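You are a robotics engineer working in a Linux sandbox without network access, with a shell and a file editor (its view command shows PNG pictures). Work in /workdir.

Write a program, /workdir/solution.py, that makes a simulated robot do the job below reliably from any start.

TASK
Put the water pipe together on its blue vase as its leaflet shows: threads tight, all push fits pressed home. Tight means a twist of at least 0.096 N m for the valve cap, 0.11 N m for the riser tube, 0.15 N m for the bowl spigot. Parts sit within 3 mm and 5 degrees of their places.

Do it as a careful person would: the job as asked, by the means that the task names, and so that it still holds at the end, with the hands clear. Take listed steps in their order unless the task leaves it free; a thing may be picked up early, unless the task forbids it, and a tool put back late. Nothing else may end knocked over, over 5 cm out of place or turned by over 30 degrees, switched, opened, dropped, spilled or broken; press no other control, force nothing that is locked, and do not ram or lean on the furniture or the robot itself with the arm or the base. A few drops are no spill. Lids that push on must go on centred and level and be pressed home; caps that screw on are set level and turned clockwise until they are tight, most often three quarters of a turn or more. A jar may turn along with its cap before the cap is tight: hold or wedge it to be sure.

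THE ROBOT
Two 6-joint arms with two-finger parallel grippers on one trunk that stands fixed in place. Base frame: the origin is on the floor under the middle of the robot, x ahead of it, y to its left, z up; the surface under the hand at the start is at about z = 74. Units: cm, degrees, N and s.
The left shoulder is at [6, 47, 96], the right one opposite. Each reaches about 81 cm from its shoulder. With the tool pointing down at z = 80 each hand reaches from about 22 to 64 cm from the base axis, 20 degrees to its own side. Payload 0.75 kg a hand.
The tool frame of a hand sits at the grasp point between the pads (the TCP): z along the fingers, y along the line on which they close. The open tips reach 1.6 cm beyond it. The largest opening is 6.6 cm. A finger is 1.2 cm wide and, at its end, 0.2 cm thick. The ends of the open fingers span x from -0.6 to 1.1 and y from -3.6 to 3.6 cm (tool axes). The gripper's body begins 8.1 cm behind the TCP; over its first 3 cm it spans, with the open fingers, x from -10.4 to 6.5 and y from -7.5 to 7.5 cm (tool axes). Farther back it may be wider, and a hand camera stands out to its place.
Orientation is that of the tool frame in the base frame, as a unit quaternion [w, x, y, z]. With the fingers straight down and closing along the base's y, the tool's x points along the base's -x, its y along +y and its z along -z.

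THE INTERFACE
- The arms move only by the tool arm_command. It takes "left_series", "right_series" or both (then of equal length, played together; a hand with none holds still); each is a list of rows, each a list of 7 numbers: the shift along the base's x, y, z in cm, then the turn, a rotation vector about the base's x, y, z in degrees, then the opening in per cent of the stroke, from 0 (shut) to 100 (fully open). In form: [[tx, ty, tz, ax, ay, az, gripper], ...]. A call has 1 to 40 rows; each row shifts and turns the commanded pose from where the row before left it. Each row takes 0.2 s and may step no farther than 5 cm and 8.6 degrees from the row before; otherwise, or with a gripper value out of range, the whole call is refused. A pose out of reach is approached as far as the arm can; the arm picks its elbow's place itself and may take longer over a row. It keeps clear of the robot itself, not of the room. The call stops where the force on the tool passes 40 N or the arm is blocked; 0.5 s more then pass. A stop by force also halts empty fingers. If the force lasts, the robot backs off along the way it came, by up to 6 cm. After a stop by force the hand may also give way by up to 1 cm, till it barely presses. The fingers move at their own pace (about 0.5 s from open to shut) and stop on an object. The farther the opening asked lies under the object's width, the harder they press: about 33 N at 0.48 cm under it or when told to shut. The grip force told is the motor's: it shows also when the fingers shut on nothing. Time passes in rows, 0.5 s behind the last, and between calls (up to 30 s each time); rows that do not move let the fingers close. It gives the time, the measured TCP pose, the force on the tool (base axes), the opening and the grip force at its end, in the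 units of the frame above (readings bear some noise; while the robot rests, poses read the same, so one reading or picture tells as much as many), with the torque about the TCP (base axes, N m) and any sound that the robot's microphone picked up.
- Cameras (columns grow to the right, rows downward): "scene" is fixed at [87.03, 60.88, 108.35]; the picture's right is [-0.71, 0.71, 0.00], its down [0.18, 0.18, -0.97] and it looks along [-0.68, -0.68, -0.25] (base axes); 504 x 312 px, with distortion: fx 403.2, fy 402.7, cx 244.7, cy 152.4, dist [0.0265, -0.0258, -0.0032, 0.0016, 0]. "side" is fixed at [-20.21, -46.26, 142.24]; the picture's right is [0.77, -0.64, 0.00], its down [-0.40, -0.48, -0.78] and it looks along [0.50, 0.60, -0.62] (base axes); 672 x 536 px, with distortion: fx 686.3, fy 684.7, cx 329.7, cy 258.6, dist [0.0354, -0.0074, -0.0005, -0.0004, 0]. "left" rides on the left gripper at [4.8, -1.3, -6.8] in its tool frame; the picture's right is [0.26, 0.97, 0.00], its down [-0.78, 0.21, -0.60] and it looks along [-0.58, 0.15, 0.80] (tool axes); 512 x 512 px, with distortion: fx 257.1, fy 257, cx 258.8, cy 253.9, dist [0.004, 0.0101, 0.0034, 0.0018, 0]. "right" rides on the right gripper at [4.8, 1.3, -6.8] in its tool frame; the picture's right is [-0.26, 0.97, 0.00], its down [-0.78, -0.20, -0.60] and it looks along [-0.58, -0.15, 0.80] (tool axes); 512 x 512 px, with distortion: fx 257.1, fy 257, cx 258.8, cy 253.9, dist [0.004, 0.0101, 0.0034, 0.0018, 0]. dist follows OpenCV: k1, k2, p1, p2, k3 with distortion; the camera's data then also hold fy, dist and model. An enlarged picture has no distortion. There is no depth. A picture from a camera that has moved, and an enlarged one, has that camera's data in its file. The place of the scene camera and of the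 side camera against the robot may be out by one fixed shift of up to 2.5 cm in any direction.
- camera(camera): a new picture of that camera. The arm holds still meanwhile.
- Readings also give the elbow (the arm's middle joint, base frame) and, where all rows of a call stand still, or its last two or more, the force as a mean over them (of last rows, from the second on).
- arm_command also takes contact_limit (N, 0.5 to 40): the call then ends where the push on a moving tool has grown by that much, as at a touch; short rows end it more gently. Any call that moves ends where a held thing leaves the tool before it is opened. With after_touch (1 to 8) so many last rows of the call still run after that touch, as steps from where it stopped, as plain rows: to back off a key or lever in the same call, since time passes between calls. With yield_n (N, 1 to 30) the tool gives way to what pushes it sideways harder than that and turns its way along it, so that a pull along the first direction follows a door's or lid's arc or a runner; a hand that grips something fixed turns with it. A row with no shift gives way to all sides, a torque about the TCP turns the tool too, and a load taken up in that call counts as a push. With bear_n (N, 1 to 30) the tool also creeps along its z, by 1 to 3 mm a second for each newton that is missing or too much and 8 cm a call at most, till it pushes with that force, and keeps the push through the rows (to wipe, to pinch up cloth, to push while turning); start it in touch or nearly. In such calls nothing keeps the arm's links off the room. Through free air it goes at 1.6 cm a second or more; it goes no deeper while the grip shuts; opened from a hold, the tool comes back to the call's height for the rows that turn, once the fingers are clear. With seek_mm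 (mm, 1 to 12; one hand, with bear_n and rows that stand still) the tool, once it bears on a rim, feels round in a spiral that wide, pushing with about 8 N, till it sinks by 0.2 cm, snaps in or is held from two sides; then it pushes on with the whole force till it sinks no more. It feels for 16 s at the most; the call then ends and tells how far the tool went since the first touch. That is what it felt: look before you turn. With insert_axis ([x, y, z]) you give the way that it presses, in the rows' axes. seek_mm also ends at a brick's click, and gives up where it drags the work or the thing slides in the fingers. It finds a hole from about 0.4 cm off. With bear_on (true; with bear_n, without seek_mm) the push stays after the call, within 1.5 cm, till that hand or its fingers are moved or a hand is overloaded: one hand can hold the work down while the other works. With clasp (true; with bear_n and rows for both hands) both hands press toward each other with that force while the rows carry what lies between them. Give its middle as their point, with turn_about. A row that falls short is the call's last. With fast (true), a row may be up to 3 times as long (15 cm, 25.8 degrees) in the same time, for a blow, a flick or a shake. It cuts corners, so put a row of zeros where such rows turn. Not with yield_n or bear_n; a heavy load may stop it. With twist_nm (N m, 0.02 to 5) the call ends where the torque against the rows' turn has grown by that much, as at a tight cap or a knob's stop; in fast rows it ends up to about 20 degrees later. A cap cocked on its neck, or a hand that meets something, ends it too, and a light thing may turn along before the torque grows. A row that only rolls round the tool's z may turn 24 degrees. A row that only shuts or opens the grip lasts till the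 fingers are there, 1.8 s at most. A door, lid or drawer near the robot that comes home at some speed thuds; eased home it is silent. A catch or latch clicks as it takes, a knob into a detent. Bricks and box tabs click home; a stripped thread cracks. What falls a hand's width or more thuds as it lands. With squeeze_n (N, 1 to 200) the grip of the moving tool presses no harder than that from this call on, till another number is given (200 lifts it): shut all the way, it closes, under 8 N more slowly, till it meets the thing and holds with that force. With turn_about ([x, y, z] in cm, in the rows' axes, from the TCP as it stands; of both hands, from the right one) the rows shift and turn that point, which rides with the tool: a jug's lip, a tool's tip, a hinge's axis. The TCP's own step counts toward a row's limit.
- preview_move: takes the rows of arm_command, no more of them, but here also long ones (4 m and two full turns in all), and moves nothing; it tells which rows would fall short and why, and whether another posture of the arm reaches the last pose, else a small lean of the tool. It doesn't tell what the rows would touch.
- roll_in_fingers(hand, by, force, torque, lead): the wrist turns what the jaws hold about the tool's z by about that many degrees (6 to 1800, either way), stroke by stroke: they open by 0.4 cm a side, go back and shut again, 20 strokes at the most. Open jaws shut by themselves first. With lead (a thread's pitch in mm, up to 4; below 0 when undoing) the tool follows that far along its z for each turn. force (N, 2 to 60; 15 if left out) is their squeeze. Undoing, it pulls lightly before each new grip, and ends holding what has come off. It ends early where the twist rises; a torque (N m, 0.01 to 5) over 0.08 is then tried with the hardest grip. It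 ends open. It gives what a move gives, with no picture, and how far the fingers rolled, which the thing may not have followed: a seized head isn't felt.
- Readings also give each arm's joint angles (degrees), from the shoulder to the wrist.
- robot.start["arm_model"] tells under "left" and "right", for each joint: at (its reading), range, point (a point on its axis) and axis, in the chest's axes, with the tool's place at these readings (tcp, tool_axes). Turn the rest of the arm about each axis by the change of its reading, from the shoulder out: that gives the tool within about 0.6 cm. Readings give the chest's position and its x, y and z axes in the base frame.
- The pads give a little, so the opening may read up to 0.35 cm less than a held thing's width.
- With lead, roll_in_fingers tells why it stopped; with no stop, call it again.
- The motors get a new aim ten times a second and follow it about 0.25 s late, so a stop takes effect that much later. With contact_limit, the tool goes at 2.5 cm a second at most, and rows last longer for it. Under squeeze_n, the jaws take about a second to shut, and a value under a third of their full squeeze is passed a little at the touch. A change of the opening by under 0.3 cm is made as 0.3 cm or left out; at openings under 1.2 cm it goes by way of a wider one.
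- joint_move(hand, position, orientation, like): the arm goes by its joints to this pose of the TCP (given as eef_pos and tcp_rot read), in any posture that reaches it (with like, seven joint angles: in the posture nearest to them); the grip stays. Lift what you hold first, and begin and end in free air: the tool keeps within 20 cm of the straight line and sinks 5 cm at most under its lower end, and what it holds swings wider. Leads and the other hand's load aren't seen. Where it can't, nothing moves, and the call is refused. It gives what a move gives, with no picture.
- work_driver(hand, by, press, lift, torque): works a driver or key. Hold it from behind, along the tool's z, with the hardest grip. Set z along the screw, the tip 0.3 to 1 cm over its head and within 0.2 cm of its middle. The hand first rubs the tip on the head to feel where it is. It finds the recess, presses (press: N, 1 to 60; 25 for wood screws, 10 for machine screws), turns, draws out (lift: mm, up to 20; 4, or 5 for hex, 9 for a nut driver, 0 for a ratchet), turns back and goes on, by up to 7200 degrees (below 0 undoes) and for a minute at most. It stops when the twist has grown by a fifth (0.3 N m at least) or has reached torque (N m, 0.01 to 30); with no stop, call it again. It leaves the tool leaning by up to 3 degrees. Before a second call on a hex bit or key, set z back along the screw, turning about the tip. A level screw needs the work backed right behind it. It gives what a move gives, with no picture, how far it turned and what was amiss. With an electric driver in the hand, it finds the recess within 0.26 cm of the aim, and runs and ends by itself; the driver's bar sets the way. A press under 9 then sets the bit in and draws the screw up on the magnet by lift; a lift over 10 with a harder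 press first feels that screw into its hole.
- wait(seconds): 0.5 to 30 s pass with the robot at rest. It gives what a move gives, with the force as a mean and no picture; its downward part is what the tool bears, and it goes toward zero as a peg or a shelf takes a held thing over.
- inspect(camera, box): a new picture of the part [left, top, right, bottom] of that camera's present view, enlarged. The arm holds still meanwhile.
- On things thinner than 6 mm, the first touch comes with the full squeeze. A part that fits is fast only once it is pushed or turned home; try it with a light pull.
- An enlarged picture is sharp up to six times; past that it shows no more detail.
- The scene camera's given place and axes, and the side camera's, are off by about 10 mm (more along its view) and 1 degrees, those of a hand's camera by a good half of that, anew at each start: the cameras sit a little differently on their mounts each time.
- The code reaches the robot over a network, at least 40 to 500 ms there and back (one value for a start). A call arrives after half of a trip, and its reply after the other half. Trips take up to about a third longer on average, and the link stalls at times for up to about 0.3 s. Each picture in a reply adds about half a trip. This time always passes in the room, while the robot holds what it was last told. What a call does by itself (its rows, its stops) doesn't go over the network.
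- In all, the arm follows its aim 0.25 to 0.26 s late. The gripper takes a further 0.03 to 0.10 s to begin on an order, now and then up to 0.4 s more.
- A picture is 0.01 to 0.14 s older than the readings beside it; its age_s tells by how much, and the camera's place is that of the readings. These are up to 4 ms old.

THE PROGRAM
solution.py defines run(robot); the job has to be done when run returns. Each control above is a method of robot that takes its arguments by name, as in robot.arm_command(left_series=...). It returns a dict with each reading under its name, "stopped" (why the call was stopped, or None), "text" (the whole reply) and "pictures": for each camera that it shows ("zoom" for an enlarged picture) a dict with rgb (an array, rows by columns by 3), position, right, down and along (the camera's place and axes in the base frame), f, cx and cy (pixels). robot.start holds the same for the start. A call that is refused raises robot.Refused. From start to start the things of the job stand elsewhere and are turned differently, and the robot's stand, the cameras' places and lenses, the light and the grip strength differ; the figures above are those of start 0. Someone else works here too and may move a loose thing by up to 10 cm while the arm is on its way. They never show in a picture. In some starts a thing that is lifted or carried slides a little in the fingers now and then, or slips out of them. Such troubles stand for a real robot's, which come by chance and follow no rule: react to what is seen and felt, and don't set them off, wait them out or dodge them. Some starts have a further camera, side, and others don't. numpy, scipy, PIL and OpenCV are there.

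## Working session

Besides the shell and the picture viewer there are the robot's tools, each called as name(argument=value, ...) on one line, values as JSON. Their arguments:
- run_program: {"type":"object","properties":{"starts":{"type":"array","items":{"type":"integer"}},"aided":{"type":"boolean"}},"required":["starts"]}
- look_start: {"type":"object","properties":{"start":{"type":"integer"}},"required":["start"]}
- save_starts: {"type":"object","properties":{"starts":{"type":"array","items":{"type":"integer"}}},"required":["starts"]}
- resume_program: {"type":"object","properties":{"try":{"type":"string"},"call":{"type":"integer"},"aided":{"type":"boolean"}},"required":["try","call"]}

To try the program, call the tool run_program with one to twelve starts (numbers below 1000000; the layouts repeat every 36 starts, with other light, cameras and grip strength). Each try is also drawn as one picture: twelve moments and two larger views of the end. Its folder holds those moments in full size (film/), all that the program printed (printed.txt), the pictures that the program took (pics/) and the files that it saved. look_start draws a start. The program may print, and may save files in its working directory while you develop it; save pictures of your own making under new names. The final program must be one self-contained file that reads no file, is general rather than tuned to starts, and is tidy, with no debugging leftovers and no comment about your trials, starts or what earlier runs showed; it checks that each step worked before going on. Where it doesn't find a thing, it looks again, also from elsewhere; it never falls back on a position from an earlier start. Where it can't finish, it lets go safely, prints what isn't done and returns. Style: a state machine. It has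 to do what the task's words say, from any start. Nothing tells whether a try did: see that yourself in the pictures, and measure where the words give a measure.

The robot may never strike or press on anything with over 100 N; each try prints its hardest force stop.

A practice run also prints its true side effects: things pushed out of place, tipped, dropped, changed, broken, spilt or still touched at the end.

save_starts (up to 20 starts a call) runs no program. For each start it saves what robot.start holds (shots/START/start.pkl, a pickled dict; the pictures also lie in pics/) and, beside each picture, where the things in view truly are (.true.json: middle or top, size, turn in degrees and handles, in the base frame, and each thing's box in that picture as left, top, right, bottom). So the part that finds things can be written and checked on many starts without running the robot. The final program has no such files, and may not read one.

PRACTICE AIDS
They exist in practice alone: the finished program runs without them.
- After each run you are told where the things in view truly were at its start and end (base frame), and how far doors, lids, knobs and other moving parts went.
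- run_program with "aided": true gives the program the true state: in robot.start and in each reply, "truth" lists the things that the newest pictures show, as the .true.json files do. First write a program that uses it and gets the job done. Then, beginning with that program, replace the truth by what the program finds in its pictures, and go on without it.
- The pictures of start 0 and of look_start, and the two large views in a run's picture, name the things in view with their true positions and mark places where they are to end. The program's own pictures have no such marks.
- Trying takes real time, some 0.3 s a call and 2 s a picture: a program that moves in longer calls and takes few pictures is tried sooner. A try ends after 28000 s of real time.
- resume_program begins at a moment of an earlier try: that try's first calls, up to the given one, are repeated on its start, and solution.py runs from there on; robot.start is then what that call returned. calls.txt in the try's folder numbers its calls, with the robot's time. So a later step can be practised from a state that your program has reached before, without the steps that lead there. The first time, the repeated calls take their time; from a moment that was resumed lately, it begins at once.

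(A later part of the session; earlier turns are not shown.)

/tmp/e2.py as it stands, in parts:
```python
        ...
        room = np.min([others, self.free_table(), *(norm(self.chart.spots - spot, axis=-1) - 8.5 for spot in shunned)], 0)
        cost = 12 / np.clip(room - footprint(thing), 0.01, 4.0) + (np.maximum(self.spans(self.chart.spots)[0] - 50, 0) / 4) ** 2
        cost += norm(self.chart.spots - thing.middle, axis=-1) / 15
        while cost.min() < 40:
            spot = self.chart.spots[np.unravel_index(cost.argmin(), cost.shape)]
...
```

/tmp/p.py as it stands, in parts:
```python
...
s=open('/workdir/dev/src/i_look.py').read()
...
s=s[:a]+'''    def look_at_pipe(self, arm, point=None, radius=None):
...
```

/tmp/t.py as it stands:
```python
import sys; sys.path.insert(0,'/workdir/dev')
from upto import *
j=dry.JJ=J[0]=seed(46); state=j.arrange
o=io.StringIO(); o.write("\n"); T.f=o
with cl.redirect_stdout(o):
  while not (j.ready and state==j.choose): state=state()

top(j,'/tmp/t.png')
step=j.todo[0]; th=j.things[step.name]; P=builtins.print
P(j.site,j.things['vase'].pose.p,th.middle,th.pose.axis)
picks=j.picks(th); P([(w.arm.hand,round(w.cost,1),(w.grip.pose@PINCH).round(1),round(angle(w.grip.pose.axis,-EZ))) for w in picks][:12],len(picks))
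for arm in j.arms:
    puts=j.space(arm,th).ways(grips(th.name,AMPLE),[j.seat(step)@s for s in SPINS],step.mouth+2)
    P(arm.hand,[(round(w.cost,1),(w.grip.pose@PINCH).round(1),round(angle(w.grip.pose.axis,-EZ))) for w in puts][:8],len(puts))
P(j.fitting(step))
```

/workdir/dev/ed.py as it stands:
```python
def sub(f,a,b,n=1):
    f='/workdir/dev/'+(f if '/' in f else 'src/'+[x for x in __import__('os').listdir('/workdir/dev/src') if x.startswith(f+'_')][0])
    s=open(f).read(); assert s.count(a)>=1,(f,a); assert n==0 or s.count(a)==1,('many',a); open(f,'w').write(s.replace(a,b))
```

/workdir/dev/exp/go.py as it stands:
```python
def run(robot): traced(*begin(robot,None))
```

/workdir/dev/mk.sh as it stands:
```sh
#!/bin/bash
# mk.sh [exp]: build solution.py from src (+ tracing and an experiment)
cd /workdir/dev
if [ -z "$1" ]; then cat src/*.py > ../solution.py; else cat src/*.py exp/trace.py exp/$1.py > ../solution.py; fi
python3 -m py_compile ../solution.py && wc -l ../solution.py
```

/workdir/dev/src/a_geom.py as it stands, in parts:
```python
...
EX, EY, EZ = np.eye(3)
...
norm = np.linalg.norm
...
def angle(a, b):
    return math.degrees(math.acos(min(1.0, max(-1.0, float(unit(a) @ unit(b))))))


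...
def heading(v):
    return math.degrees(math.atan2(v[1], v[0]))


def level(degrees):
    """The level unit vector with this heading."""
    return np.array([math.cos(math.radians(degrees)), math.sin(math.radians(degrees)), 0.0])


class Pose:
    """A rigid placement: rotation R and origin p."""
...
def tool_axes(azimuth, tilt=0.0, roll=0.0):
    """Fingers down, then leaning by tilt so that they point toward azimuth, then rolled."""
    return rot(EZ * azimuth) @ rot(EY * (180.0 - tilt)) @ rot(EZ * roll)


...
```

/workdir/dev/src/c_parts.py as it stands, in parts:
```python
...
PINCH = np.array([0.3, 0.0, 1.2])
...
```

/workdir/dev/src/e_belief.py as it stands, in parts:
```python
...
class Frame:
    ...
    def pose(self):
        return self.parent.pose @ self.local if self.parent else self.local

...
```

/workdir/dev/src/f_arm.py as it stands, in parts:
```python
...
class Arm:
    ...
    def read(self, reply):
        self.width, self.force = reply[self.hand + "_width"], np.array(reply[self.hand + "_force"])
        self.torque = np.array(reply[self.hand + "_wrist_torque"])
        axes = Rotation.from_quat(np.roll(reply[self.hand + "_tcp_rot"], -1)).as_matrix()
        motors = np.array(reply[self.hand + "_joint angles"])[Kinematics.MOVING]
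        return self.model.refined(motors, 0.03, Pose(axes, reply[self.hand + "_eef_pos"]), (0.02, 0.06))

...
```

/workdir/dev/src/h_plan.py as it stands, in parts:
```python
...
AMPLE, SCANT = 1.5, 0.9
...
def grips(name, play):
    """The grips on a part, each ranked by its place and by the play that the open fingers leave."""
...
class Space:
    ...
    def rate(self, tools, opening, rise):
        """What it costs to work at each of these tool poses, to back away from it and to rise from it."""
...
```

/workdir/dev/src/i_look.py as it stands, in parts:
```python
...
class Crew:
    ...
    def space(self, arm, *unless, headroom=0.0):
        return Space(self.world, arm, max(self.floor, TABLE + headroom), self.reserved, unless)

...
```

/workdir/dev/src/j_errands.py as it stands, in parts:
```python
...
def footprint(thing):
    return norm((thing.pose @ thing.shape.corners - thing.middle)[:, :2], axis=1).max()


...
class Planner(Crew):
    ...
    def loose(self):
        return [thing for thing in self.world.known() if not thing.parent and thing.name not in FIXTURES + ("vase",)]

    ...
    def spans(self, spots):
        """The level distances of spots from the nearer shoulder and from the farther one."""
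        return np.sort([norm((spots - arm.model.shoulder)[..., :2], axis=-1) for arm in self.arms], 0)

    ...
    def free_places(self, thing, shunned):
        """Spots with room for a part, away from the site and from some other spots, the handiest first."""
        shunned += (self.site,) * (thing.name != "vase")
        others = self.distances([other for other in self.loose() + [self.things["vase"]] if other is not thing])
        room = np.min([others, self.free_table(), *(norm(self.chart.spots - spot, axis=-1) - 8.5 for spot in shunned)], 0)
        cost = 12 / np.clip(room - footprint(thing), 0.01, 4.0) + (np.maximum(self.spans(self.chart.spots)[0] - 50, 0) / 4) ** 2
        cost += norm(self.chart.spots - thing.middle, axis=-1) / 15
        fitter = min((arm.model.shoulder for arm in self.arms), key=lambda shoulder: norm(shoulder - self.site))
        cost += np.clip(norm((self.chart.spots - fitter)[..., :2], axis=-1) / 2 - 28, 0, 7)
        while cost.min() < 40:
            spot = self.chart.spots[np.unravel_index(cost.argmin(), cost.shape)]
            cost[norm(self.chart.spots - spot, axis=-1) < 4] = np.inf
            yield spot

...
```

```bash
cd /workdir/dev; cat >> /tmp/t.py <<'E'
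P([s[:2] for s in itertools.islice(j.free_places(th,(th.middle,)),14)])
for arm in j.arms:
  P(arm.hand,[(d,t) for d in range(50,75,2) for t in (0,12,24,36) if j.space(arm,*j.loose(),j.things['rack'],j.things['block']).rate([Pose(tool_axes(heading(np.array([40,0,0])-arm.model.shoulder),t),arm.model.shoulder*[1,1,0]+d*level(heading(np.array([40,0,0])-arm.model.shoulder))+86*EZ)],2,3)[0]<np.inf][-8:])
for g in grips('white seal',AMPLE)+grips('white seal',SCANT): P((g.pose@PINCH).round(1),g.pose.R[:,1].round(1),round(angle(g.pose.axis,-EZ)),g.opening,end='; ')
E
python3 /tmp/t.py 2>&1 | tail -4
```

```text
[array([ 54., -25.]), array([46., 19.]), array([37., 13.]), array([ 59., -23.]), array([46.,  1.]), array([ 41., -25.]), array([ 55., -11.]), array([51.,  7.]), array([49., -2.]), array([50.,  3.]), array([34.,  4.]), array([56., -7.]), array([53., -3.]), array([55.,  6.])]
left [(62, 24), (62, 36), (64, 24), (64, 36), (66, 24), (66, 36), (68, 36), (70, 36)]
right [(62, 24), (62, 36), (64, 24), (64, 36), (66, 24), (66, 36), (68, 36), (70, 36)]
[2.2 0.  2.2] [-1.  0.  0.] 12 2.45; [2.2 0.  2.1] [-1.  0.  0.] 0 2.45; [2.2 0.  2.1] [-1.  0.  0.] 12 2.45; [2.2 0.  2.2] [-1.  0.  0.] 24 2.45; [2.2 0.  2.2] [1. 0. 0.] 12 2.45; [2.2 0.  2.1] [1. 0. 0.] 0 2.45; [2.2 0.  2.1] [1. 0. 0.] 12 2.45; [2.2 0.  2.2] [1. 0. 0.] 24 2.45; [1.9 0.  0.4] [-1.  0.  0.] 168 1.93; [1.9 0.  0.4] [-1.  0.  0.] 168 1.93; [1.9 0.  0.4] [-1.  0.  0.] 180 1.93; [1.9 0.  0.4] [1. 0. 0.] 168 1.93; [1.9 0.  0.4] [1. 0. 0.] 168 1.93; [1.9 0.  0.4] [1. 0. 0.] 180 1.93; [2.2 0.  2.2] [-1.  0.  0.] 18 1.85; [2.2 0.  2.2] [-1.  0.  0.] 12 1.85; [2.2 0.  2.2] [-1.  0.  0.] 6 1.85; [2.2 0.  2.1] [-1.  0.  0.] 0 1.85; [2.2 0.  2.1] [-1.  0.  0.] 6 1.85; [2.2 0.  2.1] [-1.  0.  0.] 12 1.85; [2.2 0.  2.2] [-1.  0.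  0.] 18 1.85; [2.2 0.  2.2] [-1.  0.  0.] 24 1.85; [2.2 0.  2.2] [-1.  0.  0.] 30 1.85; [2.2 0.  2.2] [1. 0. 0.] 18 1.85; [2.2 0.  2.2] [1. 0. 0.] 12 1.85; [2.2 0.  2.2] [1. 0. 0.] 6 1.85; [2.2 0.  2.1] [1. 0. 0.] 0 1.85; [2.2 0.  2.1] [1. 0. 0.] 6 1.85; [2.2 0.  2.1] [1. 0. 0.] 12 1.85; [2.2 0.  2.2] [1. 0. 0.] 18 1.85; [2.2 0.  2.2] [1. 0. 0.] 24 1.85; [2.2 0.  2.2] [1. 0. 0.] 30 1.85; [1.9 0.  0.4] [-1.  0.  0.] 168 1.33; [1.9 0.  0.4] [-1.  0.  0.] 162 1.33; [1.9 0.  0.4] [-1.  0.  0.] 168 1.33; [1.9 0.  0.4] [-1.  0.  0.] 174 1.33; [1.9 0.  0.4] [-1.  0.  0.] 180 1.33; [1.9 0.  0.4] [1. 0. 0.] 168 1.33; [1.9 0.  0.4] [1. 0. 0.] 162 1.33; [1.9 0.  0.4] [1. 0. 0.] 168 1.33; [1.9 0.  0.4] [1. 0. 0.] 174 1.33; [1.9 0.  0.4] [1. 0. 0.] 180 1.33; 
```

View /tmp/t.png

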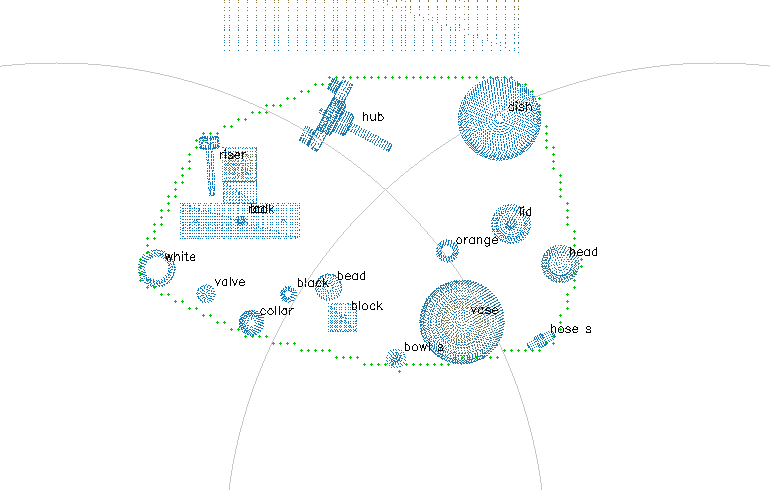

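```bash
cd /workdir/dev; cat > /tmp/e.py <<'E'
from ed import sub
sub('j','''        fitter = min((arm.model.shoulder for arm in self.arms), key=lambda shoulder: norm(shoulder - self.site))
        cost += np.clip(norm((self.chart.spots - fitter)[..., :2], axis=-1) / 2 - 28, 0, 7)
''','')
sub('j','''        cost = 12 / np.clip(room - footprint(thing), 0.01, 4.0) + (np.maximum(self.spans(self.chart.spots)[0] - 50, 0) / 4) ** 2
        cost += norm(self.chart.spots - thing.middle, axis=-1) / 15
''','''        near, far = self.spans(self.chart.spots)
        cost = 12 / np.clip(room - footprint(thing), 0.01, 4.0) + (np.maximum(near - 50, 0) / 4) ** 2
        cost += norm(self.chart.spots - thing.middle, axis=-1) / 15 + np.clip(far - 62, 0, 15) * (thing is self.newest)
''')
E
python3 -c "exec(open('/tmp/e.py').read())"; ./d36 46 56 10 82 118 154;  grep ERRAND /tmp/dry_46.txt | cut -c1-200 | head -12; cat exp/pop3.py; cat from.sh; cat exp/e2.py
```

```text
10 65s [ 39. -11.] down 2 tug 1 offer 0 ['hub 19', 'riser 15'] []
46 76s [ 39. -11.] down 3 tug 1 offer 0 ['hub 21', 'riser 15'] []
56 108s [ 44. -16.] down 2 tug 1 offer 2 [] []
82 84s [ 39. -11.] down 2 tug 1 offer 0 ['hub 20', 'riser 15'] []
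118 62s [ 39. -11.] down 2 tug 1 offer 0 ['hub 19', 'riser 16'] []
154 73s [ 39. -11.] down 2 tug 1 offer 1 ['hub 19'] []
0 ERRAND right lid 2.83 [ 53.  -18.   74.3] [0.  2.8] tilts 0.0 0.0
6 ERRAND right lid 1.75 [ 53.  -18.   74.3] [0.  2.8] tilts 0.0 0.0
11 ERRAND left vase 6.25 [ 39. -11.  74.] [0.  9.4] tilts 36.0 36.0
17 ERRAND left vase 3.44 [ 39. -11.  74.] [-0.   9.4] tilts 36.0 36.0
22 ERRAND left white seal 1.98 [37.  13.  74.3] [2.18 2.15] tilts 0.0 0.0
28 ERRAND left white seal 1.02 [37.  13.  74.3] [2.18 2.15] tilts 0.0 0.0
33 ERRAND right white seal 7.61 fit [2.18 2.15] tilts 24.0 24.0
40 ERRAND right white seal 2.94 fit [2.18 2.15] tilts 24.0 24.0
63 ERRAND left hub 21.12 fit [4.67 9.69] tilts 38.0 38.0
74 ERRAND left hub 11.16 fit [ 4.11 11.55] tilts 20.85 84.0
80 ERRAND left hub 5.06 fit [ 4.11 11.55] tilts 20.85 84.0
111 ERRAND left ball 11.18 fit [0.  0.8] tilts 48.0 48.0
def run(robot):
    short=robot.start['left_eef_pos'] in ([34.5, 7.42, 102.85],[33.17, 12.24, 101.44])
    j,st=begin(robot); traced(j,st,lambda j,s: s=='finish' or short and j.todo[0].name=='collar')
    def Z(tag,arm):
        arm.picture(); log('EXP',tag,dict(j.world.sounds),*[f"{n[:5]} {t['centre'][2]}" for n,t in T.fresh.items() if n in('vase','white seal','hub','hose spigot')])
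    def pull(tag):
        hub=j.things['hub']; j.things['vase'].jostle(.5)
        for a in j.arms: a.claims=[]
        w=min((w for a in j.arms for w in j.space(a,hub).ways([g for g in grips('hub',AMPLE) if g.width>5],[hub.pose],1.0)),key=first); arm=w.arm
        j.grasp(arm,hub,w.grip,hub.pose); p=arm.tool.pose; Z('before '+tag,arm)
        arm.glide(p.shifted(1.9*EZ),.3,free=False); Z(f'  PULL {tag} {arm.force[2]}',arm)
        arm.glide(p.shifted(.1*EZ),.3,free=False); arm.resync(); j.let_go(arm); Z('  after',arm)
    def press(step):
        j.target=step; j.press(); Z('pressed '+step.name,j.worker)
    try:
        if not j.todo: j.todo=[STEPS[-1]]; pull('end'); j.todo=[]
        elif short and j.todo[0].name=='collar':
            press(STEPS[5]); press(STEPS[6]); pull('after riser press')
            press(STEPS[5]); press(HUB); pull('after hub press')
            press(STEPS[5]); press(STEPS[6]); press(HUB); pull('after both')
            press(STEPS[5]); press(HUB)
    except Exception: log(traceback.format_exc())
    j.finish()
#!/bin/bash
# from.sh [run/ck_file [state]]: traced job from a checkpoint (or from the start)
cd /workdir/dev
if [ -z "$1" ]; then A=None; else A="'$1'"; fi
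if [ -z "$2" ]; then echo "def run(robot): traced(*begin(robot,$A))" > exp/go.py
else echo "def run(robot): j,_=begin(robot,$A); traced(j,j.$2)" > exp/go.py; fi; ./mk.sh go
def traced(job,state,stop=None):
    while state:
        log('STATE',state.__name__,job.todo[0].name if job.todo else ''); save(job,state.__name__)
        if stop and stop(job,state.__name__): return
        try: state=state()
        except Exception: log(traceback.format_exc()); return
        e=job.errand
        if state and state.__name__=='take' and e and e.cost<np.inf: log('ERRAND',e.arm.hand,e.thing.name,e.cost,'fit' if job.fitting_now else e.goal.p,'tilts',angle((e.start@e.grip.pose).axis,-EZ),angle((e.goal@e.grip.pose).axis,-EZ))
def run(robot):
    robot=Spy(robot); job=Job(robot)
    for a in job.arms: a.lens.rgb=None
    traced(job,job.survey)
    for t in job.things.values(): log(t.name,t.trust,len(t.sightings),t.middle,round(angle(t.pose.axis,EZ)),(t.middle-T.truth[t.name]['centre'],T.truth[t.name]['tilt']) if t.name in T.truth else '')
```

```bash
cd /workdir/dev; cp -r src /tmp/src_bak5; ./from.sh; df -h /workdir | tail -1
```

```text
2914 ../solution.py
/dev/vda        252G  7.0G   75G   9% /
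```

run_program(starts=[75,81,87,88,90,91,96,98,99,100,102], aided=true)

```text
start 75: the program ran to its end; ended at 2175 s after 1166 calls; force stops 0; side effects: none; picture: runs/042_start75/film.png
truly, at the start (base frame, cm): water pipe vase middle [49.0, -22.2, 79.2], turned -85.0 degrees; valve ball middle [48.5, 0.5, 76.8], turned -90.0 degrees; brass collar middle [33.8, -32.4, 75.3], turned 166.0 degrees; green stem bead middle [66.3, -18.2, 75.5], turned 12.0 degrees; coal dish middle [61.1, -38.5, 74.8], turned -59.0 degrees; coal lid middle [35.6, -24.5, 75.6], turned -172.0 degrees; large white seal middle [41.9, -2.1, 75.2], turned -93.0 degrees; water pipe hub middle [35.7, 11.6, 76.6], turned -138.0 degrees; valve cap middle [59.7, -20.6, 75.0], turned 174.0 degrees; small black seal middle [31.6, -4.7, 74.9], turned 83.0 degrees; hose spigot middle [42.9, -10.9, 74.9], turned 71.0 degrees; riser tube middle [65.1, -2.6, 75.0], turned 95.0 degrees; bowl spigot middle [58.4, 7.9, 75.4], turned 144.0 degrees; orange bowl seal middle [35.4, -41.6, 75.0], turned -179.0 degrees; clay pipe head middle [46.4, -36.0, 76.6], turned 165.0 degrees; dome stud middle [33.1, 26.6, 76.8], turned -90.0 degrees
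truly, at the end (base frame, cm): water pipe vase middle [48.6, -23.4, 79.2], turned 162.0 degrees; valve ball middle [49.8, -27.3, 88.2], turned -132.0 degrees; brass collar middle [48.5, -23.4, 90.5], turned 100.0 degrees; green stem bead middle [48.6, -23.3, 93.3], turned 33.0 degrees; coal dish middle [48.5, -23.3, 95.6], turned -89.0 degrees; coal lid middle [48.5, -23.5, 103.4], turned 160.0 degrees; large white seal middle [48.6, -23.4, 84.1], turned 136.0 degrees; water pipe hub middle [48.6, -23.4, 83.0], turned 107.0 degrees; valve cap middle [49.8, -27.3, 88.6], turned 166.0 degrees; small black seal middle [47.3, -19.4, 88.9], turned 86.0 degrees; hose spigot middle [47.3, -19.4, 90.6], turned -150.0 degrees; riser tube middle [48.6, -23.4, 91.8], turned -156.0 degrees; bowl spigot middle [48.6, -23.4, 96.5], turned 143.0 degrees; orange bowl seal middle [48.6, -23.4, 97.4], turned 82.0 degrees; clay pipe head middle [48.5, -23.4, 99.8], turned 122.0 degrees; dome stud middle [33.1, 38.0, 76.8], turned -90.0 degrees

start 81: the program ran to its end; ended at 2607 s after 1291 calls; force stops 0; side effects: none; picture: runs/042_start81/film.png
truly, at the start (base frame, cm): water pipe vase middle [47.2, -15.7, 79.2], turned -178.0 degrees; valve ball middle [48.5, 5.5, 76.8], turned -90.0 degrees; brass collar middle [36.5, -19.2, 75.3], turned 46.0 degrees; green stem bead middle [59.5, -21.2, 75.5], turned -118.0 degrees; coal dish middle [55.0, -36.5, 74.8], turned 102.0 degrees; coal lid middle [59.7, -7.1, 75.6], turned -114.0 degrees; large white seal middle [40.4, -1.8, 75.2], turned 35.0 degrees; water pipe hub middle [54.3, -2.3, 76.6], turned 156.0 degrees; valve cap middle [40.7, 10.0, 75.0], turned 137.0 degrees; small black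 seal middle [30.0, -4.2, 74.9], turned 150.0 degrees; hose spigot middle [51.4, -25.9, 74.9], turned 24.0 degrees; riser tube middle [37.9, 16.8, 75.0], turned 90.0 degrees; bowl spigot middle [58.9, 19.7, 75.4], turned -176.0 degrees; orange bowl seal middle [42.7, -26.0, 75.0], turned -101.0 degrees; clay pipe head middle [42.5, -36.0, 76.6], turned -15.0 degrees; dome stud middle [33.1, 31.6, 76.8], turned -90.0 degrees
truly, at the end (base frame, cm): water pipe vase middle [44.8, -18.4, 79.2], turned -112.0 degrees; valve ball middle [46.9, -22.0, 88.2], turned -75.0 degrees; brass collar middle [44.8, -18.5, 90.5], turned -178.0 degrees; green stem bead middle [44.8, -18.4, 93.3], turned -129.0 degrees; coal dish middle [44.7, -18.4, 95.6], turned 29.0 degrees; coal lid middle [44.8, -18.4, 103.4], turned -163.0 degrees; large white seal middle [44.8, -18.4, 84.1], turned -42.0 degrees; water pipe hub middle [44.8, -18.4, 83.0], turned 121.0 degrees; valve cap middle [46.9, -21.9, 88.6], turned 76.0 degrees; small black seal middle [42.6, -14.9, 88.9], turned 16.0 degrees; hose spigot middle [42.6, -14.9, 90.6], turned -147.0 degrees; riser tube middle [44.8, -18.4, 91.8], turned -21.0 degrees; bowl spigot middle [44.8, -18.4, 96.5], turned 106.0 degrees; orange bowl seal middle [44.8, -18.4, 97.4], turned 137.0 degrees; clay pipe head middle [44.8, -18.4, 99.8], turned 24.0 degrees; dome stud middle [33.1, 43.0, 76.8], turned -90.0 degrees

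start 87: the program ran to its end; ended at 2668 s after 1359 calls; force stops 0; side effects: none; picture: runs/042_start87/film.png
truly, at the start (base frame, cm): water pipe vase middle [55.0, -1.6, 79.2], turned 77.0 degrees; valve ball middle [43.5, 15.5, 76.8], turned -90.0 degrees; brass collar middle [35.0, -8.9, 75.3], turned 122.0 degrees; green stem bead middle [42.0, -6.4, 75.5], turned -142.0 degrees; coal dish middle [55.5, -23.1, 74.8], turned -68.0 degrees; coal lid middle [39.7, -17.2, 75.6], turned -125.0 degrees; large white seal middle [38.8, 1.6, 75.2], turned 180.0 degrees; water pipe hub middle [58.2, 13.1, 76.6], turned -1.0 degrees; valve cap middle [24.9, 6.3, 75.0], turned 102.0 degrees; small black seal middle [28.7, -4.4, 74.9], turned -111.0 degrees; hose spigot middle [38.2, 11.9, 74.9], turned -13.0 degrees; riser tube middle [32.1, 25.0, 75.0], turned -110.0 degrees; bowl spigot middle [28.3, 16.5, 75.4], turned -153.0 degrees; orange bowl seal middle [29.4, -17.2, 75.0], turned 110.0 degrees; clay pipe head middle [42.0, -27.6, 76.6], turned 154.0 degrees; dome stud middle [28.1, 41.6, 76.8], turned -90.0 degrees
truly, at the end (base frame, cm): water pipe vase middle [42.1, -15.5, 79.2], turned -101.0 degrees; valve ball middle [44.5, -18.8, 88.2], turned 46.0 degrees; brass collar middle [42.1, -15.5, 90.5], turned -102.0 degrees; green stem bead middle [42.1, -15.5, 93.3], turned -14.0 degrees; coal dish middle [42.1, -15.5, 95.6], turned -105.0 degrees; coal lid middle [42.1, -15.5, 103.4], turned -90.0 degrees; large white seal middle [42.1, -15.5, 84.2], turned -93.0 degrees; water pipe hub middle [42.1, -15.5, 83.0], turned 126.0 degrees; valve cap middle [44.5, -18.8, 88.6], turned 166.0 degrees; small black seal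 middle [39.7, -12.2, 88.9], turned -77.0 degrees; hose spigot middle [39.7, -12.2, 90.6], turned 127.0 degrees; riser tube middle [42.1, -15.5, 91.8], turned -175.0 degrees; bowl spigot middle [42.1, -15.5, 96.5], turned 162.0 degrees; orange bowl seal middle [42.1, -15.5, 97.4], turned -105.0 degrees; clay pipe head middle [42.1, -15.5, 99.8], turned 6.0 degrees; dome stud middle [28.1, 41.6, 76.8], turned -90.0 degrees

start 88: the program ran to its end; ended at 1866 s after 836 calls; force stops 0; side effects: none; picture: runs/042_start88/film.png
truly, at the start (base frame, cm): water pipe vase middle [49.1, -1.2, 79.2], turned -89.0 degrees; valve ball middle [43.5, 15.5, 76.8], turned -90.0 degrees; brass collar middle [61.0, 6.4, 75.3], turned -56.0 degrees; green stem bead middle [43.3, -19.8, 75.5], turned 85.0 degrees; coal dish middle [53.3, -15.6, 74.8], turned -92.0 degrees; coal lid middle [34.3, -8.3, 75.6], turned 9.0 degrees; large white seal middle [37.1, 1.4, 75.2], turned -68.0 degrees; water pipe hub middle [59.2, 21.6, 76.6], turned -177.0 degrees; valve cap middle [33.7, 23.2, 75.0], turned -15.0 degrees; small black seal middle [37.8, 16.6, 74.9], turned -151.0 degrees; hose spigot middle [34.1, -15.8, 74.9], turned 44.0 degrees; riser tube middle [44.9, 30.3, 75.0], turned 88.0 degrees; bowl spigot middle [34.0, 10.3, 75.4], turned -115.0 degrees; orange bowl seal middle [26.8, -9.2, 75.0], turned 66.0 degrees; clay pipe head middle [27.3, -25.9, 76.6], turned -84.0 degrees; oak cap rail middle [45.5, 34.9, 75.3], turned 0.0 degrees
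truly, at the end (base frame, cm): water pipe vase middle [29.0, -12.1, 79.2], turned -67.0 degrees; valve ball middle [30.1, -16.0, 88.2], turned -77.0 degrees; brass collar middle [61.0, 6.4, 75.3], turned -56.0 degrees; green stem bead middle [43.3, -19.8, 75.5], turned 85.0 degrees; coal dish middle [53.3, -15.6, 74.8], turned -92.0 degrees; coal lid middle [34.7, -23.6, 75.6], turned -81.0 degrees; large white seal middle [29.0, -12.1, 84.2], turned -31.0 degrees; water pipe hub middle [29.0, -12.1, 83.0], turned 106.0 degrees; valve cap middle [30.1, -16.0, 88.6], turned -145.0 degrees; small black seal middle [27.9, -8.1, 88.9], turned 122.0 degrees; hose spigot middle [33.0, -18.0, 74.9], turned -54.0 degrees; riser tube middle [44.9, 30.3, 75.0], turned 88.0 degrees; bowl spigot middle [34.0, 10.3, 75.4], turned -115.0 degrees; orange bowl seal middle [32.6, 16.2, 75.0], turned 80.0 degrees; clay pipe head middle [27.3, -25.9, 76.6], turned -84.0 degrees; dome stud middle [28.1, 45.4, 76.8], turned -90.0 degrees

start 90: the program ran to its end; ended at 2683 s after 1280 calls; force stops 1, the hardest at 40 N; side effects: none; picture: runs/042_start90/film.png
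truly, at the start (base frame, cm): water pipe vase middle [51.2, -6.4, 79.2], turned 80.0 degrees; valve ball middle [43.5, 15.5, 76.8], turned -90.0 degrees; brass collar middle [30.1, 16.9, 75.3], turned 146.0 degrees; green stem bead middle [39.1, 1.3, 75.5], turned -40.0 degrees; coal dish middle [56.3, -21.9, 74.8], turned -11.0 degrees; coal lid middle [38.4, -14.0, 75.6], turned -54.0 degrees; large white seal middle [40.4, -22.6, 75.2], turned 168.0 degrees; water pipe hub middle [51.5, 26.5, 76.6], turned 68.0 degrees; valve cap middle [61.7, -8.5, 75.0], turned 132.0 degrees; small black seal middle [40.6, 27.5, 74.9], turned -112.0 degrees; hose spigot middle [50.3, 5.8, 74.9], turned -82.0 degrees; riser tube middle [25.6, 4.1, 75.0], turned -87.0 degrees; bowl spigot middle [38.6, -6.4, 75.4], turned -120.0 degrees; orange bowl seal middle [30.0, -25.5, 75.0], turned 31.0 degrees; clay pipe head middle [28.9, -8.6, 76.6], turned 154.0 degrees; dome stud middle [28.1, 41.6, 76.8], turned -90.0 degrees
truly, at the end (base frame, cm): water pipe vase middle [33.4, 13.9, 79.2], turned -31.0 degrees; valve ball middle [34.5, 17.9, 88.2], turned 32.0 degrees; brass collar middle [33.4, 13.9, 90.5], turned 177.0 degrees; green stem bead middle [33.4, 13.8, 93.3], turned -145.0 degrees; coal dish middle [33.4, 13.8, 95.6], turned -19.0 degrees; coal lid middle [33.4, 13.8, 103.4], turned -56.0 degrees; large white seal middle [33.4, 13.9, 84.2], turned -12.0 degrees; water pipe hub middle [33.4, 13.9, 83.0], turned -105.0 degrees; valve cap middle [34.5, 17.8, 88.6], turned 163.0 degrees; small black seal middle [32.4, 9.9, 88.9], turned -78.0 degrees; hose spigot middle [32.4, 9.9, 90.6], turned 111.0 degrees; riser tube middle [33.4, 13.9, 91.8], turned -78.0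 degrees; bowl spigot middle [33.4, 13.9, 96.5], turned -175.0 degrees; orange bowl seal middle [33.4, 13.9, 97.4], turned -92.0 degrees; clay pipe head middle [33.4, 13.9, 99.8], turned 169.0 degrees; dome stud middle [28.1, 41.6, 76.8], turned -90.0 degrees

start 91: the program ran to its end; ended at 2574 s after 1305 calls; force stops 0; side effects: none; picture: runs/042_start91/film.png
truly, at the start (base frame, cm): water pipe vase middle [48.9, -13.0, 79.2], turned -90.0 degrees; valve ball middle [48.5, 15.5, 76.8], turned -90.0 degrees; brass collar middle [41.3, -27.8, 75.3], turned -97.0 degrees; green stem bead middle [44.6, -1.8, 75.5], turned -103.0 degrees; coal dish middle [54.4, -28.6, 74.8], turned -6.0 degrees; coal lid middle [62.2, -6.9, 75.6], turned 149.0 degrees; large white seal middle [60.2, 28.5, 75.2], turned -100.0 degrees; water pipe hub middle [65.7, 8.3, 76.6], turned -143.0 degrees; valve cap middle [31.2, 13.0, 75.0], turned -118.0 degrees; small black seal middle [35.1, -4.6, 74.9], turned -106.0 degrees; hose spigot middle [43.5, 13.7, 74.9], turned 38.0 degrees; riser tube middle [34.9, 19.4, 75.0], turned -57.0 degrees; bowl spigot middle [37.2, 11.2, 75.4], turned 65.0 degrees; orange bowl seal middle [40.6, 5.4, 75.0], turned -98.0 degrees; clay pipe head middle [36.5, -19.4, 76.6], turned -111.0 degrees; dome stud middle [33.1, 41.6, 76.8], turned -90.0 degrees
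truly, at the end (base frame, cm): water pipe vase middle [44.0, -13.0, 79.2], turned -21.0 degrees; valve ball middle [46.0, -16.5, 88.3], turned 172.0 degrees; brass collar middle [43.9, -12.9, 90.6], turned 163.0 degrees; green stem bead middle [44.6, -1.8, 75.5], turned -103.0 degrees; coal dish middle [54.4, -28.6, 74.8], turned -6.0 degrees; coal lid middle [62.2, -6.9, 75.6], turned 149.0 degrees; large white seal middle [44.0, -13.0, 84.3], turned -81.0 degrees; water pipe hub middle [44.0, -13.0, 83.1], turned 120.0 degrees; valve cap middle [46.0, -16.5, 88.7], turned -122.0 degrees; small black seal middle [41.9, -9.5, 89.0], turned -63.0 degrees; hose spigot middle [41.9, -9.5, 90.7], turned 118.0 degrees; riser tube middle [44.0, -13.0, 91.9], turned 52.0 degrees; bowl spigot middle [37.2, 11.2, 75.4], turned 65.0 degrees; orange bowl seal middle [35.5, 5.5, 75.0], turned -98.0 degrees; clay pipe head middle [36.5, -19.4, 76.6], turned -111.0 degrees; dome stud middle [33.1, 45.4, 76.8], turned -90.0 degrees

start 96: the program ran to its end; ended at 2468 s after 1225 calls; force stops 1, the hardest at 61 N; side effects: none; picture: runs/042_start96/film.png
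truly, at the start (base frame, cm): water pipe vase middle [40.7, -13.9, 79.2], turned -116.0 degrees; valve ball middle [43.5, 5.5, 76.8], turned -90.0 degrees; brass collar middle [57.6, -12.9, 75.3], turned 119.0 degrees; green stem bead middle [26.2, -15.9, 75.5], turned 20.0 degrees; coal dish middle [55.3, -32.8, 74.8], turned -102.0 degrees; coal lid middle [28.0, -36.1, 75.6], turned 98.0 degrees; large white seal middle [60.7, -4.7, 75.2], turned 115.0 degrees; water pipe hub middle [36.0, 12.8, 76.6], turned -174.0 degrees; valve cap middle [57.8, 6.4, 75.0], turned 33.0 degrees; small black seal middle [58.2, 11.1, 74.9], turned -90.0 degrees; hose spigot middle [26.8, 15.0, 74.9], turned 81.0 degrees; riser tube middle [27.9, 1.0, 75.0], turned -91.0 degrees; bowl spigot middle [27.9, 24.6, 75.4], turned 119.0 degrees; orange bowl seal middle [39.1, -27.2, 75.0], turned -153.0 degrees; clay pipe head middle [57.1, -20.5, 76.6], turned -9.0 degrees; dome stud middle [28.1, 31.6, 76.8], turned -90.0 degrees
truly, at the end (base frame, cm): water pipe vase middle [40.6, -15.4, 79.2], turned -72.0 degrees; valve ball middle [41.8, -19.3, 88.2], turned -132.0 degrees; brass collar middle [40.7, -15.4, 90.5], turned 143.0 degrees; green stem bead middle [40.6, -15.4, 93.3], turned -149.0 degrees; coal dish middle [40.6, -15.4, 95.6], turned -124.0 degrees; coal lid middle [40.6, -15.4, 103.4], turned 44.0 degrees; large white seal middle [40.6, -15.4, 84.2], turned 145.0 degrees; water pipe hub middle [40.6, -15.4, 83.0], turned 107.0 degrees; valve cap middle [41.9, -19.3, 88.6], turned 81.0 degrees; small black seal middle [39.4, -11.5, 88.9], turned -84.0 degrees; hose spigot middle [39.4, -11.5, 90.6], turned 122.0 degrees; riser tube middle [40.6, -15.4,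 91.8], turned 166.0 degrees; bowl spigot middle [40.6, -15.4, 96.5], turned -67.0 degrees; orange bowl seal middle [40.6, -15.4, 97.4], turned -179.0 degrees; clay pipe head middle [40.6, -15.4, 99.8], turned 7.0 degrees; dome stud middle [28.1, 43.0, 76.8], turned -90.0 degrees

start 98: the program ran to its end; ended at 2259 s after 1261 calls; force stops 0; side effects: none; picture: runs/042_start98/film.png
truly, at the start (base frame, cm): water pipe vase middle [46.0, 1.5, 79.2], turned -90.0 degrees; valve ball middle [43.5, 20.5, 76.8], turned -90.0 degrees; brass collar middle [37.4, -9.0, 75.3], turned 147.0 degrees; green stem bead middle [29.6, -5.2, 75.5], turned 177.0 degrees; coal dish middle [49.8, -20.5, 74.8], turned -113.0 degrees; coal lid middle [58.6, -0.7, 75.6], turned 41.0 degrees; large white seal middle [32.2, 14.2, 75.2], turned 179.0 degrees; water pipe hub middle [42.1, 28.6, 76.6], turned 161.0 degrees; valve cap middle [59.8, 15.6, 75.0], turned -146.0 degrees; small black seal middle [32.5, 0.8, 74.9], turned 170.0 degrees; hose spigot middle [50.1, 13.3, 74.9], turned -58.0 degrees; riser tube middle [24.8, 3.7, 75.0], turned 141.0 degrees; bowl spigot middle [27.2, -18.0, 75.4], turned 35.0 degrees; orange bowl seal middle [48.3, -8.6, 75.0], turned -172.0 degrees; clay pipe head middle [34.8, -22.6, 76.6], turned 147.0 degrees; oak cap rail middle [45.5, 39.9, 75.3], turned 0.0 degrees
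truly, at the end (base frame, cm): water pipe vase middle [36.9, -11.5, 79.2], turned -35.0 degrees; valve ball middle [37.8, -15.5, 88.2], turned -160.0 degrees; brass collar middle [36.9, -11.4, 90.5], turned 70.0 degrees; green stem bead middle [36.9, -11.4, 93.3], turned 16.0 degrees; coal dish middle [36.8, -11.5, 95.6], turned 117.0 degrees; coal lid middle [36.5, -11.7, 103.6], turned 19.0 degrees; large white seal middle [36.9, -11.5, 84.2], turned -119.0 degrees; water pipe hub middle [36.9, -11.5, 83.0], turned 102.0 degrees; valve cap middle [37.7, -15.5, 88.6], turned -123.0 degrees; small black seal middle [36.0, -7.5, 88.9], turned -167.0 degrees; hose spigot middle [36.0, -7.5, 90.6], turned 106.0 degrees; riser tube middle [36.9, -11.5, 91.8], turned 17.0 degrees; bowl spigot middle [36.9, -11.5, 96.5], turned 58.0 degrees; orange bowl seal middle [36.9, -11.5, 97.4], turned 60.0 degrees; clay pipe head middle [36.7, -11.6, 100.0], turned 120.0 degrees; dome stud middle [28.1, 46.6, 76.8], turned -90.0 degrees

start 99: the program ran to its end; ended at 911 s after 477 calls; force stops 0; side effects: none; picture: runs/042_start99/film.png
truly, at the start (base frame, cm): water pipe vase middle [52.3, -8.3, 79.2], turned -92.0 degrees; valve ball middle [48.5, 10.5, 76.8], turned -90.0 degrees; brass collar middle [30.8, -16.6, 75.3], turned -73.0 degrees; green stem bead middle [29.2, -24.6, 75.5], turned -94.0 degrees; coal dish middle [57.1, -28.3, 74.8], turned -6.0 degrees; coal lid middle [45.0, -21.4, 75.6], turned -81.0 degrees; large white seal middle [63.6, 22.9, 75.2], turned 74.0 degrees; water pipe hub middle [68.3, 6.3, 76.6], turned -32.0 degrees; valve cap middle [42.2, -13.4, 75.0], turned 113.0 degrees; small black seal middle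 [50.7, 22.8, 74.9], turned -79.0 degrees; hose spigot middle [50.3, 4.4, 75.7], turned -41.0 degrees; riser tube middle [39.5, 3.6, 75.0], turned -165.0 degrees; bowl spigot middle [33.4, 16.3, 75.4], turned -169.0 degrees; orange bowl seal middle [37.2, -23.0, 75.0], turned -131.0 degrees; clay pipe head middle [39.5, -30.3, 76.6], turned -10.0 degrees; dome stud middle [37.9, 36.6, 76.8], turned -90.0 degrees
truly, at the end (base frame, cm): water pipe vase middle [40.9, -12.1, 79.2], turned -62.0 degrees; valve ball middle [48.5, 10.5, 76.8], turned -90.0 degrees; brass collar middle [30.8, -16.6, 75.3], turned -73.0 degrees; green stem bead middle [29.2, -24.6, 75.5], turned -94.0 degrees; coal dish middle [57.1, -28.3, 74.8], turned -6.0 degrees; coal lid middle [45.0, -21.4, 75.6], turned -81.0 degrees; large white seal middle [40.9, -12.1, 84.2], turned -19.0 degrees; water pipe hub middle [68.3, 6.3, 76.6], turned -32.0 degrees; valve cap middle [32.6, 3.6, 75.0], turned 137.0 degrees; small black seal middle [50.7, 22.8, 74.9], turned -79.0 degrees; hose spigot middle [50.3, 4.4, 75.7], turned -41.0 degrees; riser tube middle [39.5, 3.6, 75.0], turned -165.0 degrees; bowl spigot middle [33.4, 16.3, 75.4], turned -169.0 degrees; orange bowl seal middle [37.2, -23.0, 75.0], turned -131.0 degrees; clay pipe head middle [39.5, -30.3, 76.6], turned -10.0 degrees; dome stud middle [33.1, 44.2, 76.8], turned -90.0 degrees

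start 100: the program ran to its end; ended at 2788 s after 1259 calls; force stops 0; side effects: none; picture: runs/042_start100/film.png
truly, at the start (base frame, cm): water pipe vase middle [40.5, 7.0, 79.2], turned -90.0 degrees; valve ball middle [38.5, 25.5, 76.8], turned -90.0 degrees; brass collar middle [51.3, 3.6, 75.3], turned 1.0 degrees; green stem bead middle [28.1, -5.5, 75.5], turned 31.0 degrees; coal dish middle [50.2, -9.0, 74.8], turned -115.0 degrees; coal lid middle [26.4, 2.7, 75.6], turned 174.0 degrees; large white seal middle [32.5, 21.1, 75.2], turned -124.0 degrees; water pipe hub middle [46.5, 25.5, 80.3], turned -90.0 degrees; valve cap middle [25.3, 22.8, 75.0], turned -54.0 degrees; small black seal middle [57.1, 27.8, 74.9], turned -174.0 degrees; hose spigot middle [31.3, 13.3, 74.9], turned 38.0 degrees; riser tube middle [55.0, 13.5, 75.0], turned -11.0 degrees; bowl spigot middle [26.2, 29.2, 75.4], turned -26.0 degrees; orange bowl seal middle [36.6, -6.5, 75.0], turned -92.0 degrees; clay pipe head middle [29.5, -20.1, 76.6], turned -139.0 degrees; oak cap rail middle [40.5, 44.9, 75.3], turned 0.0 degrees
truly, at the end (base frame, cm): water pipe vase middle [39.2, 11.0, 79.2], turned -6.0 degrees; valve ball middle [40.5, 14.9, 88.2], turned -63.0 degrees; brass collar middle [39.1, 11.0, 90.5], turned 13.0 degrees; green stem bead middle [39.2, 11.0, 93.3], turned 29.0 degrees; coal dish middle [39.2, 11.0, 95.6], turned -153.0 degrees; coal lid middle [39.2, 11.0, 103.4], turned 173.0 degrees; large white seal middle [39.2, 11.0, 84.1], turned -7.0 degrees; water pipe hub middle [39.2, 11.0, 83.0], turned -109.0 degrees; valve cap middle [40.5, 14.9, 88.6], turned -82.0 degrees; small black seal middle [37.9, 7.1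, 88.9], turned 147.0 degrees; hose spigot middle [37.9, 7.1, 90.6], turned 152.0 degrees; riser tube middle [39.2, 11.0, 91.8], turned -23.0 degrees; bowl spigot middle [39.2, 11.0, 96.5], turned 27.0 degrees; orange bowl seal middle [39.2, 11.0, 97.4], turned -125.0 degrees; clay pipe head middle [39.2, 11.0, 99.8], turned -160.0 degrees; dome stud middle [27.9, 51.6, 76.8], turned -90.0 degrees

start 102: the program ran to its end; ended at 2863 s after 1387 calls; force stops 0; side effects: none; picture: runs/042_start102/film.png
truly, at the start (base frame, cm): water pipe vase middle [48.0, 1.8, 79.2], turned 101.0 degrees; valve ball middle [43.5, 20.5, 76.8], turned -87.0 degrees; brass collar middle [34.1, 4.1, 75.3], turned -123.0 degrees; green stem bead middle [37.4, -22.8, 75.5], turned -12.0 degrees; coal dish middle [53.6, -14.1, 74.8], turned -79.0 degrees; coal lid middle [42.4, -10.7, 75.6], turned 3.0 degrees; large white seal middle [30.8, 31.9, 75.2], turned 53.0 degrees; water pipe hub middle [52.4, 28.6, 76.6], turned -13.0 degrees; valve cap middle [59.5, -1.7, 75.0], turned -22.0 degrees; small black seal middle [58.2, 12.5, 74.9], turned -100.0 degrees; hose spigot middle [26.5, -19.4, 74.9], turned -137.0 degrees; riser tube middle [33.4, 12.3, 75.0], turned -138.0 degrees; bowl spigot middle [26.3, 16.4, 75.4], turned -118.0 degrees; orange bowl seal middle [35.7, -12.5, 75.0], turned -81.0 degrees; clay pipe head middle [33.6, -5.5, 76.6], turned -99.0 degrees; oak cap rail middle [45.5, 39.9, 75.3], turned 0.0 degrees
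truly, at the end (base frame, cm): water pipe vase middle [29.4, -7.1, 79.2], turned -67.0 degrees; valve ball middle [30.7, -11.0, 88.2], turned -73.0 degrees; brass collar middle [29.5, -7.1, 90.5], turned -60.0 degrees; green stem bead middle [29.4, -7.1, 93.3], turned 36.0 degrees; coal dish middle [29.4, -7.0, 95.6], turned -112.0 degrees; coal lid middle [29.5, -7.2, 103.4], turned -48.0 degrees; large white seal middle [29.4, -7.1, 84.1], turned 106.0 degrees; water pipe hub middle [29.4, -7.1, 83.0], turned 108.0 degrees; valve cap middle [30.7, -11.0, 88.6], turned 31.0 degrees; small black seal middle [28.2, -3.2, 88.9], turned 163.0 degrees; hose spigot middle [28.2, -3.2, 90.6], turned -34.0 degrees; riser tube middle [29.4, -7.1, 91.8], turned 38.0 degrees; bowl spigot middle [29.4, -7.1, 96.5], turned 64.0 degrees; orange bowl seal middle [29.4, -7.1, 97.4], turned -98.0 degrees; clay pipe head middle [29.4, -7.1, 99.8], turned -47.0 degrees; dome stud middle [28.1, 46.6, 76.8], turned -90.0 degrees
```

```bash
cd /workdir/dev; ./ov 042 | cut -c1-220
```

```text
== 100: 1257 STATE finish  2772s cpu 445 279M
511 valve cap 0.18 N m.
818 riser 0.21 N m.
830 In 'take': the collar was not seen where it should be.
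1108 bowl spigot 0.38 N m.
1259 The water pipe is put together.
== 102: 1385 STATE finish  2846s cpu 467 279M
567 valve cap 0.20 N m.
676 In 'fit': the left hand met something on its way.
919 riser 0.19 N m.
1202 bowl spigot 0.24 N m.
1387 The water pipe is put together.
== 75: 1164 STATE finish  2162s cpu 395 278M
448 valve cap 0.20 N m.
741 riser 0.42 N m.
1030 bowl spigot 0.41 N m.
1166 The water pipe is put together.
== 81: 1288 STATE finish  2589s cpu 406 305M
267 In 'take': the fingers closed to 0.0 cm at the ball.
273 In 'take': the ball was not seen where it should be.
283 In 'choose': no way was found to bring the ball to its place.
522 valve cap 0.16 N m.
824 riser 0.27 N m.
1116 bowl spigot 0.45 N m.
1291 The water pipe is put together.
== 87: 1357 STATE finish  2652s cpu 414 308M
509 valve cap 0.19 N m.
617 In 'fit': the left hand met something on its way.
661 In 'fit': the riser did not go in.
857 riser 0.26 N m.
898 The riser sits in its place, but one of the push fits was not heard to snap home.
1187 bowl spigot 0.31 N m.
1359 The water pipe is put together.
== 88: 834 STATE finish hose spigot 1847s cpu 368 276M
200 In 'set_down': the right arm was stopped: stopped in row 5 (right hand): the held thing left the tool; the commanded pose is n
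227 In 'take': the vase is not where it was.
686 valve cap 0.23 N m.
716 In 'choose': no way was found to bring the hose spigot to its place.
734 In 'choose': no way was found to bring the hose spigot to its place.
747 In 'choose': no way was found to bring the hose spigot to its place.
821 In 'choose': no way was found to bring the hose spigot to its place.
834 In 'choose': no way was found to bring the hose spigot to its place.
836 Not done: hose spigot, riser, collar, bead, dish, bowl spigot, orange seal, head, lid
== 90: 1278 STATE finish  2666s cpu 468 308M
481 valve cap 0.27 N m.
595 In 'fit': the riser did not go in.
824 riser 0.21 N m.
1103 bowl spigot 0.28 N m.
1280 The water pipe is put together.
== 91: 1303 STATE finish collar 2562s cpu 459 285M
624 valve cap 0.25 N m.
728 In 'fit': the left hand met something on its way.
950 riser 0.30 N m.
981 In 'take': the fingers closed to 0.0 cm at the collar.
1012 In 'fit': the left hand met something on its way.
1018 In 'fit': the collar was not seen where it should be.
1022 In 'fit': the collar slipped out of the left hand.
1094 In 'choose': the collar was not found.
1159 In 'choose': the collar was not found.
1226 In 'choose': the collar was not found.
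1303 In 'choose': the collar was not found.
1305 Not done: collar, bead, dish, bowl spigot, orange seal, head, lid
== 96: 1223 STATE finish  2453s cpu 363 291M
449 valve cap 0.19 N m.
744 riser 0.31 N m.
866 In 'take': the left arm was stopped: stopped in row 4 (left hand): the force on the tool passed its limit at 61 N; the command
1038 bowl spigot 0.43 N m.
1225 The water pipe is put together.
== 98: 1259 STATE finish  2244s cpu 378 313M
519 valve cap 0.33 N m.
841 riser 0.36 N m.
1111 bowl spigot 0.33 N m.
1261 The water pipe is put together.
== 99: 475 STATE finish hub 896s cpu 331 235M
117 In 'take': the vase slipped out of the right hand.
142 In 'take': the vase slipped out of the right hand.
239 In 'choose': no way was found to bring the hub to its place.
274 In 'choose': no way was found to bring the hub to its place.
341 In 'choose': no way was found to bring the hub to its place.
406 In 'choose': no way was found to bring the hub to its place.
475 In 'choose': no way was found to bring the hub to its place.
477 Not done: hub, ball, black seal, valve cap, hose spigot, riser, collar, bead, dish, bowl spigot, orange seal, head, lid
```

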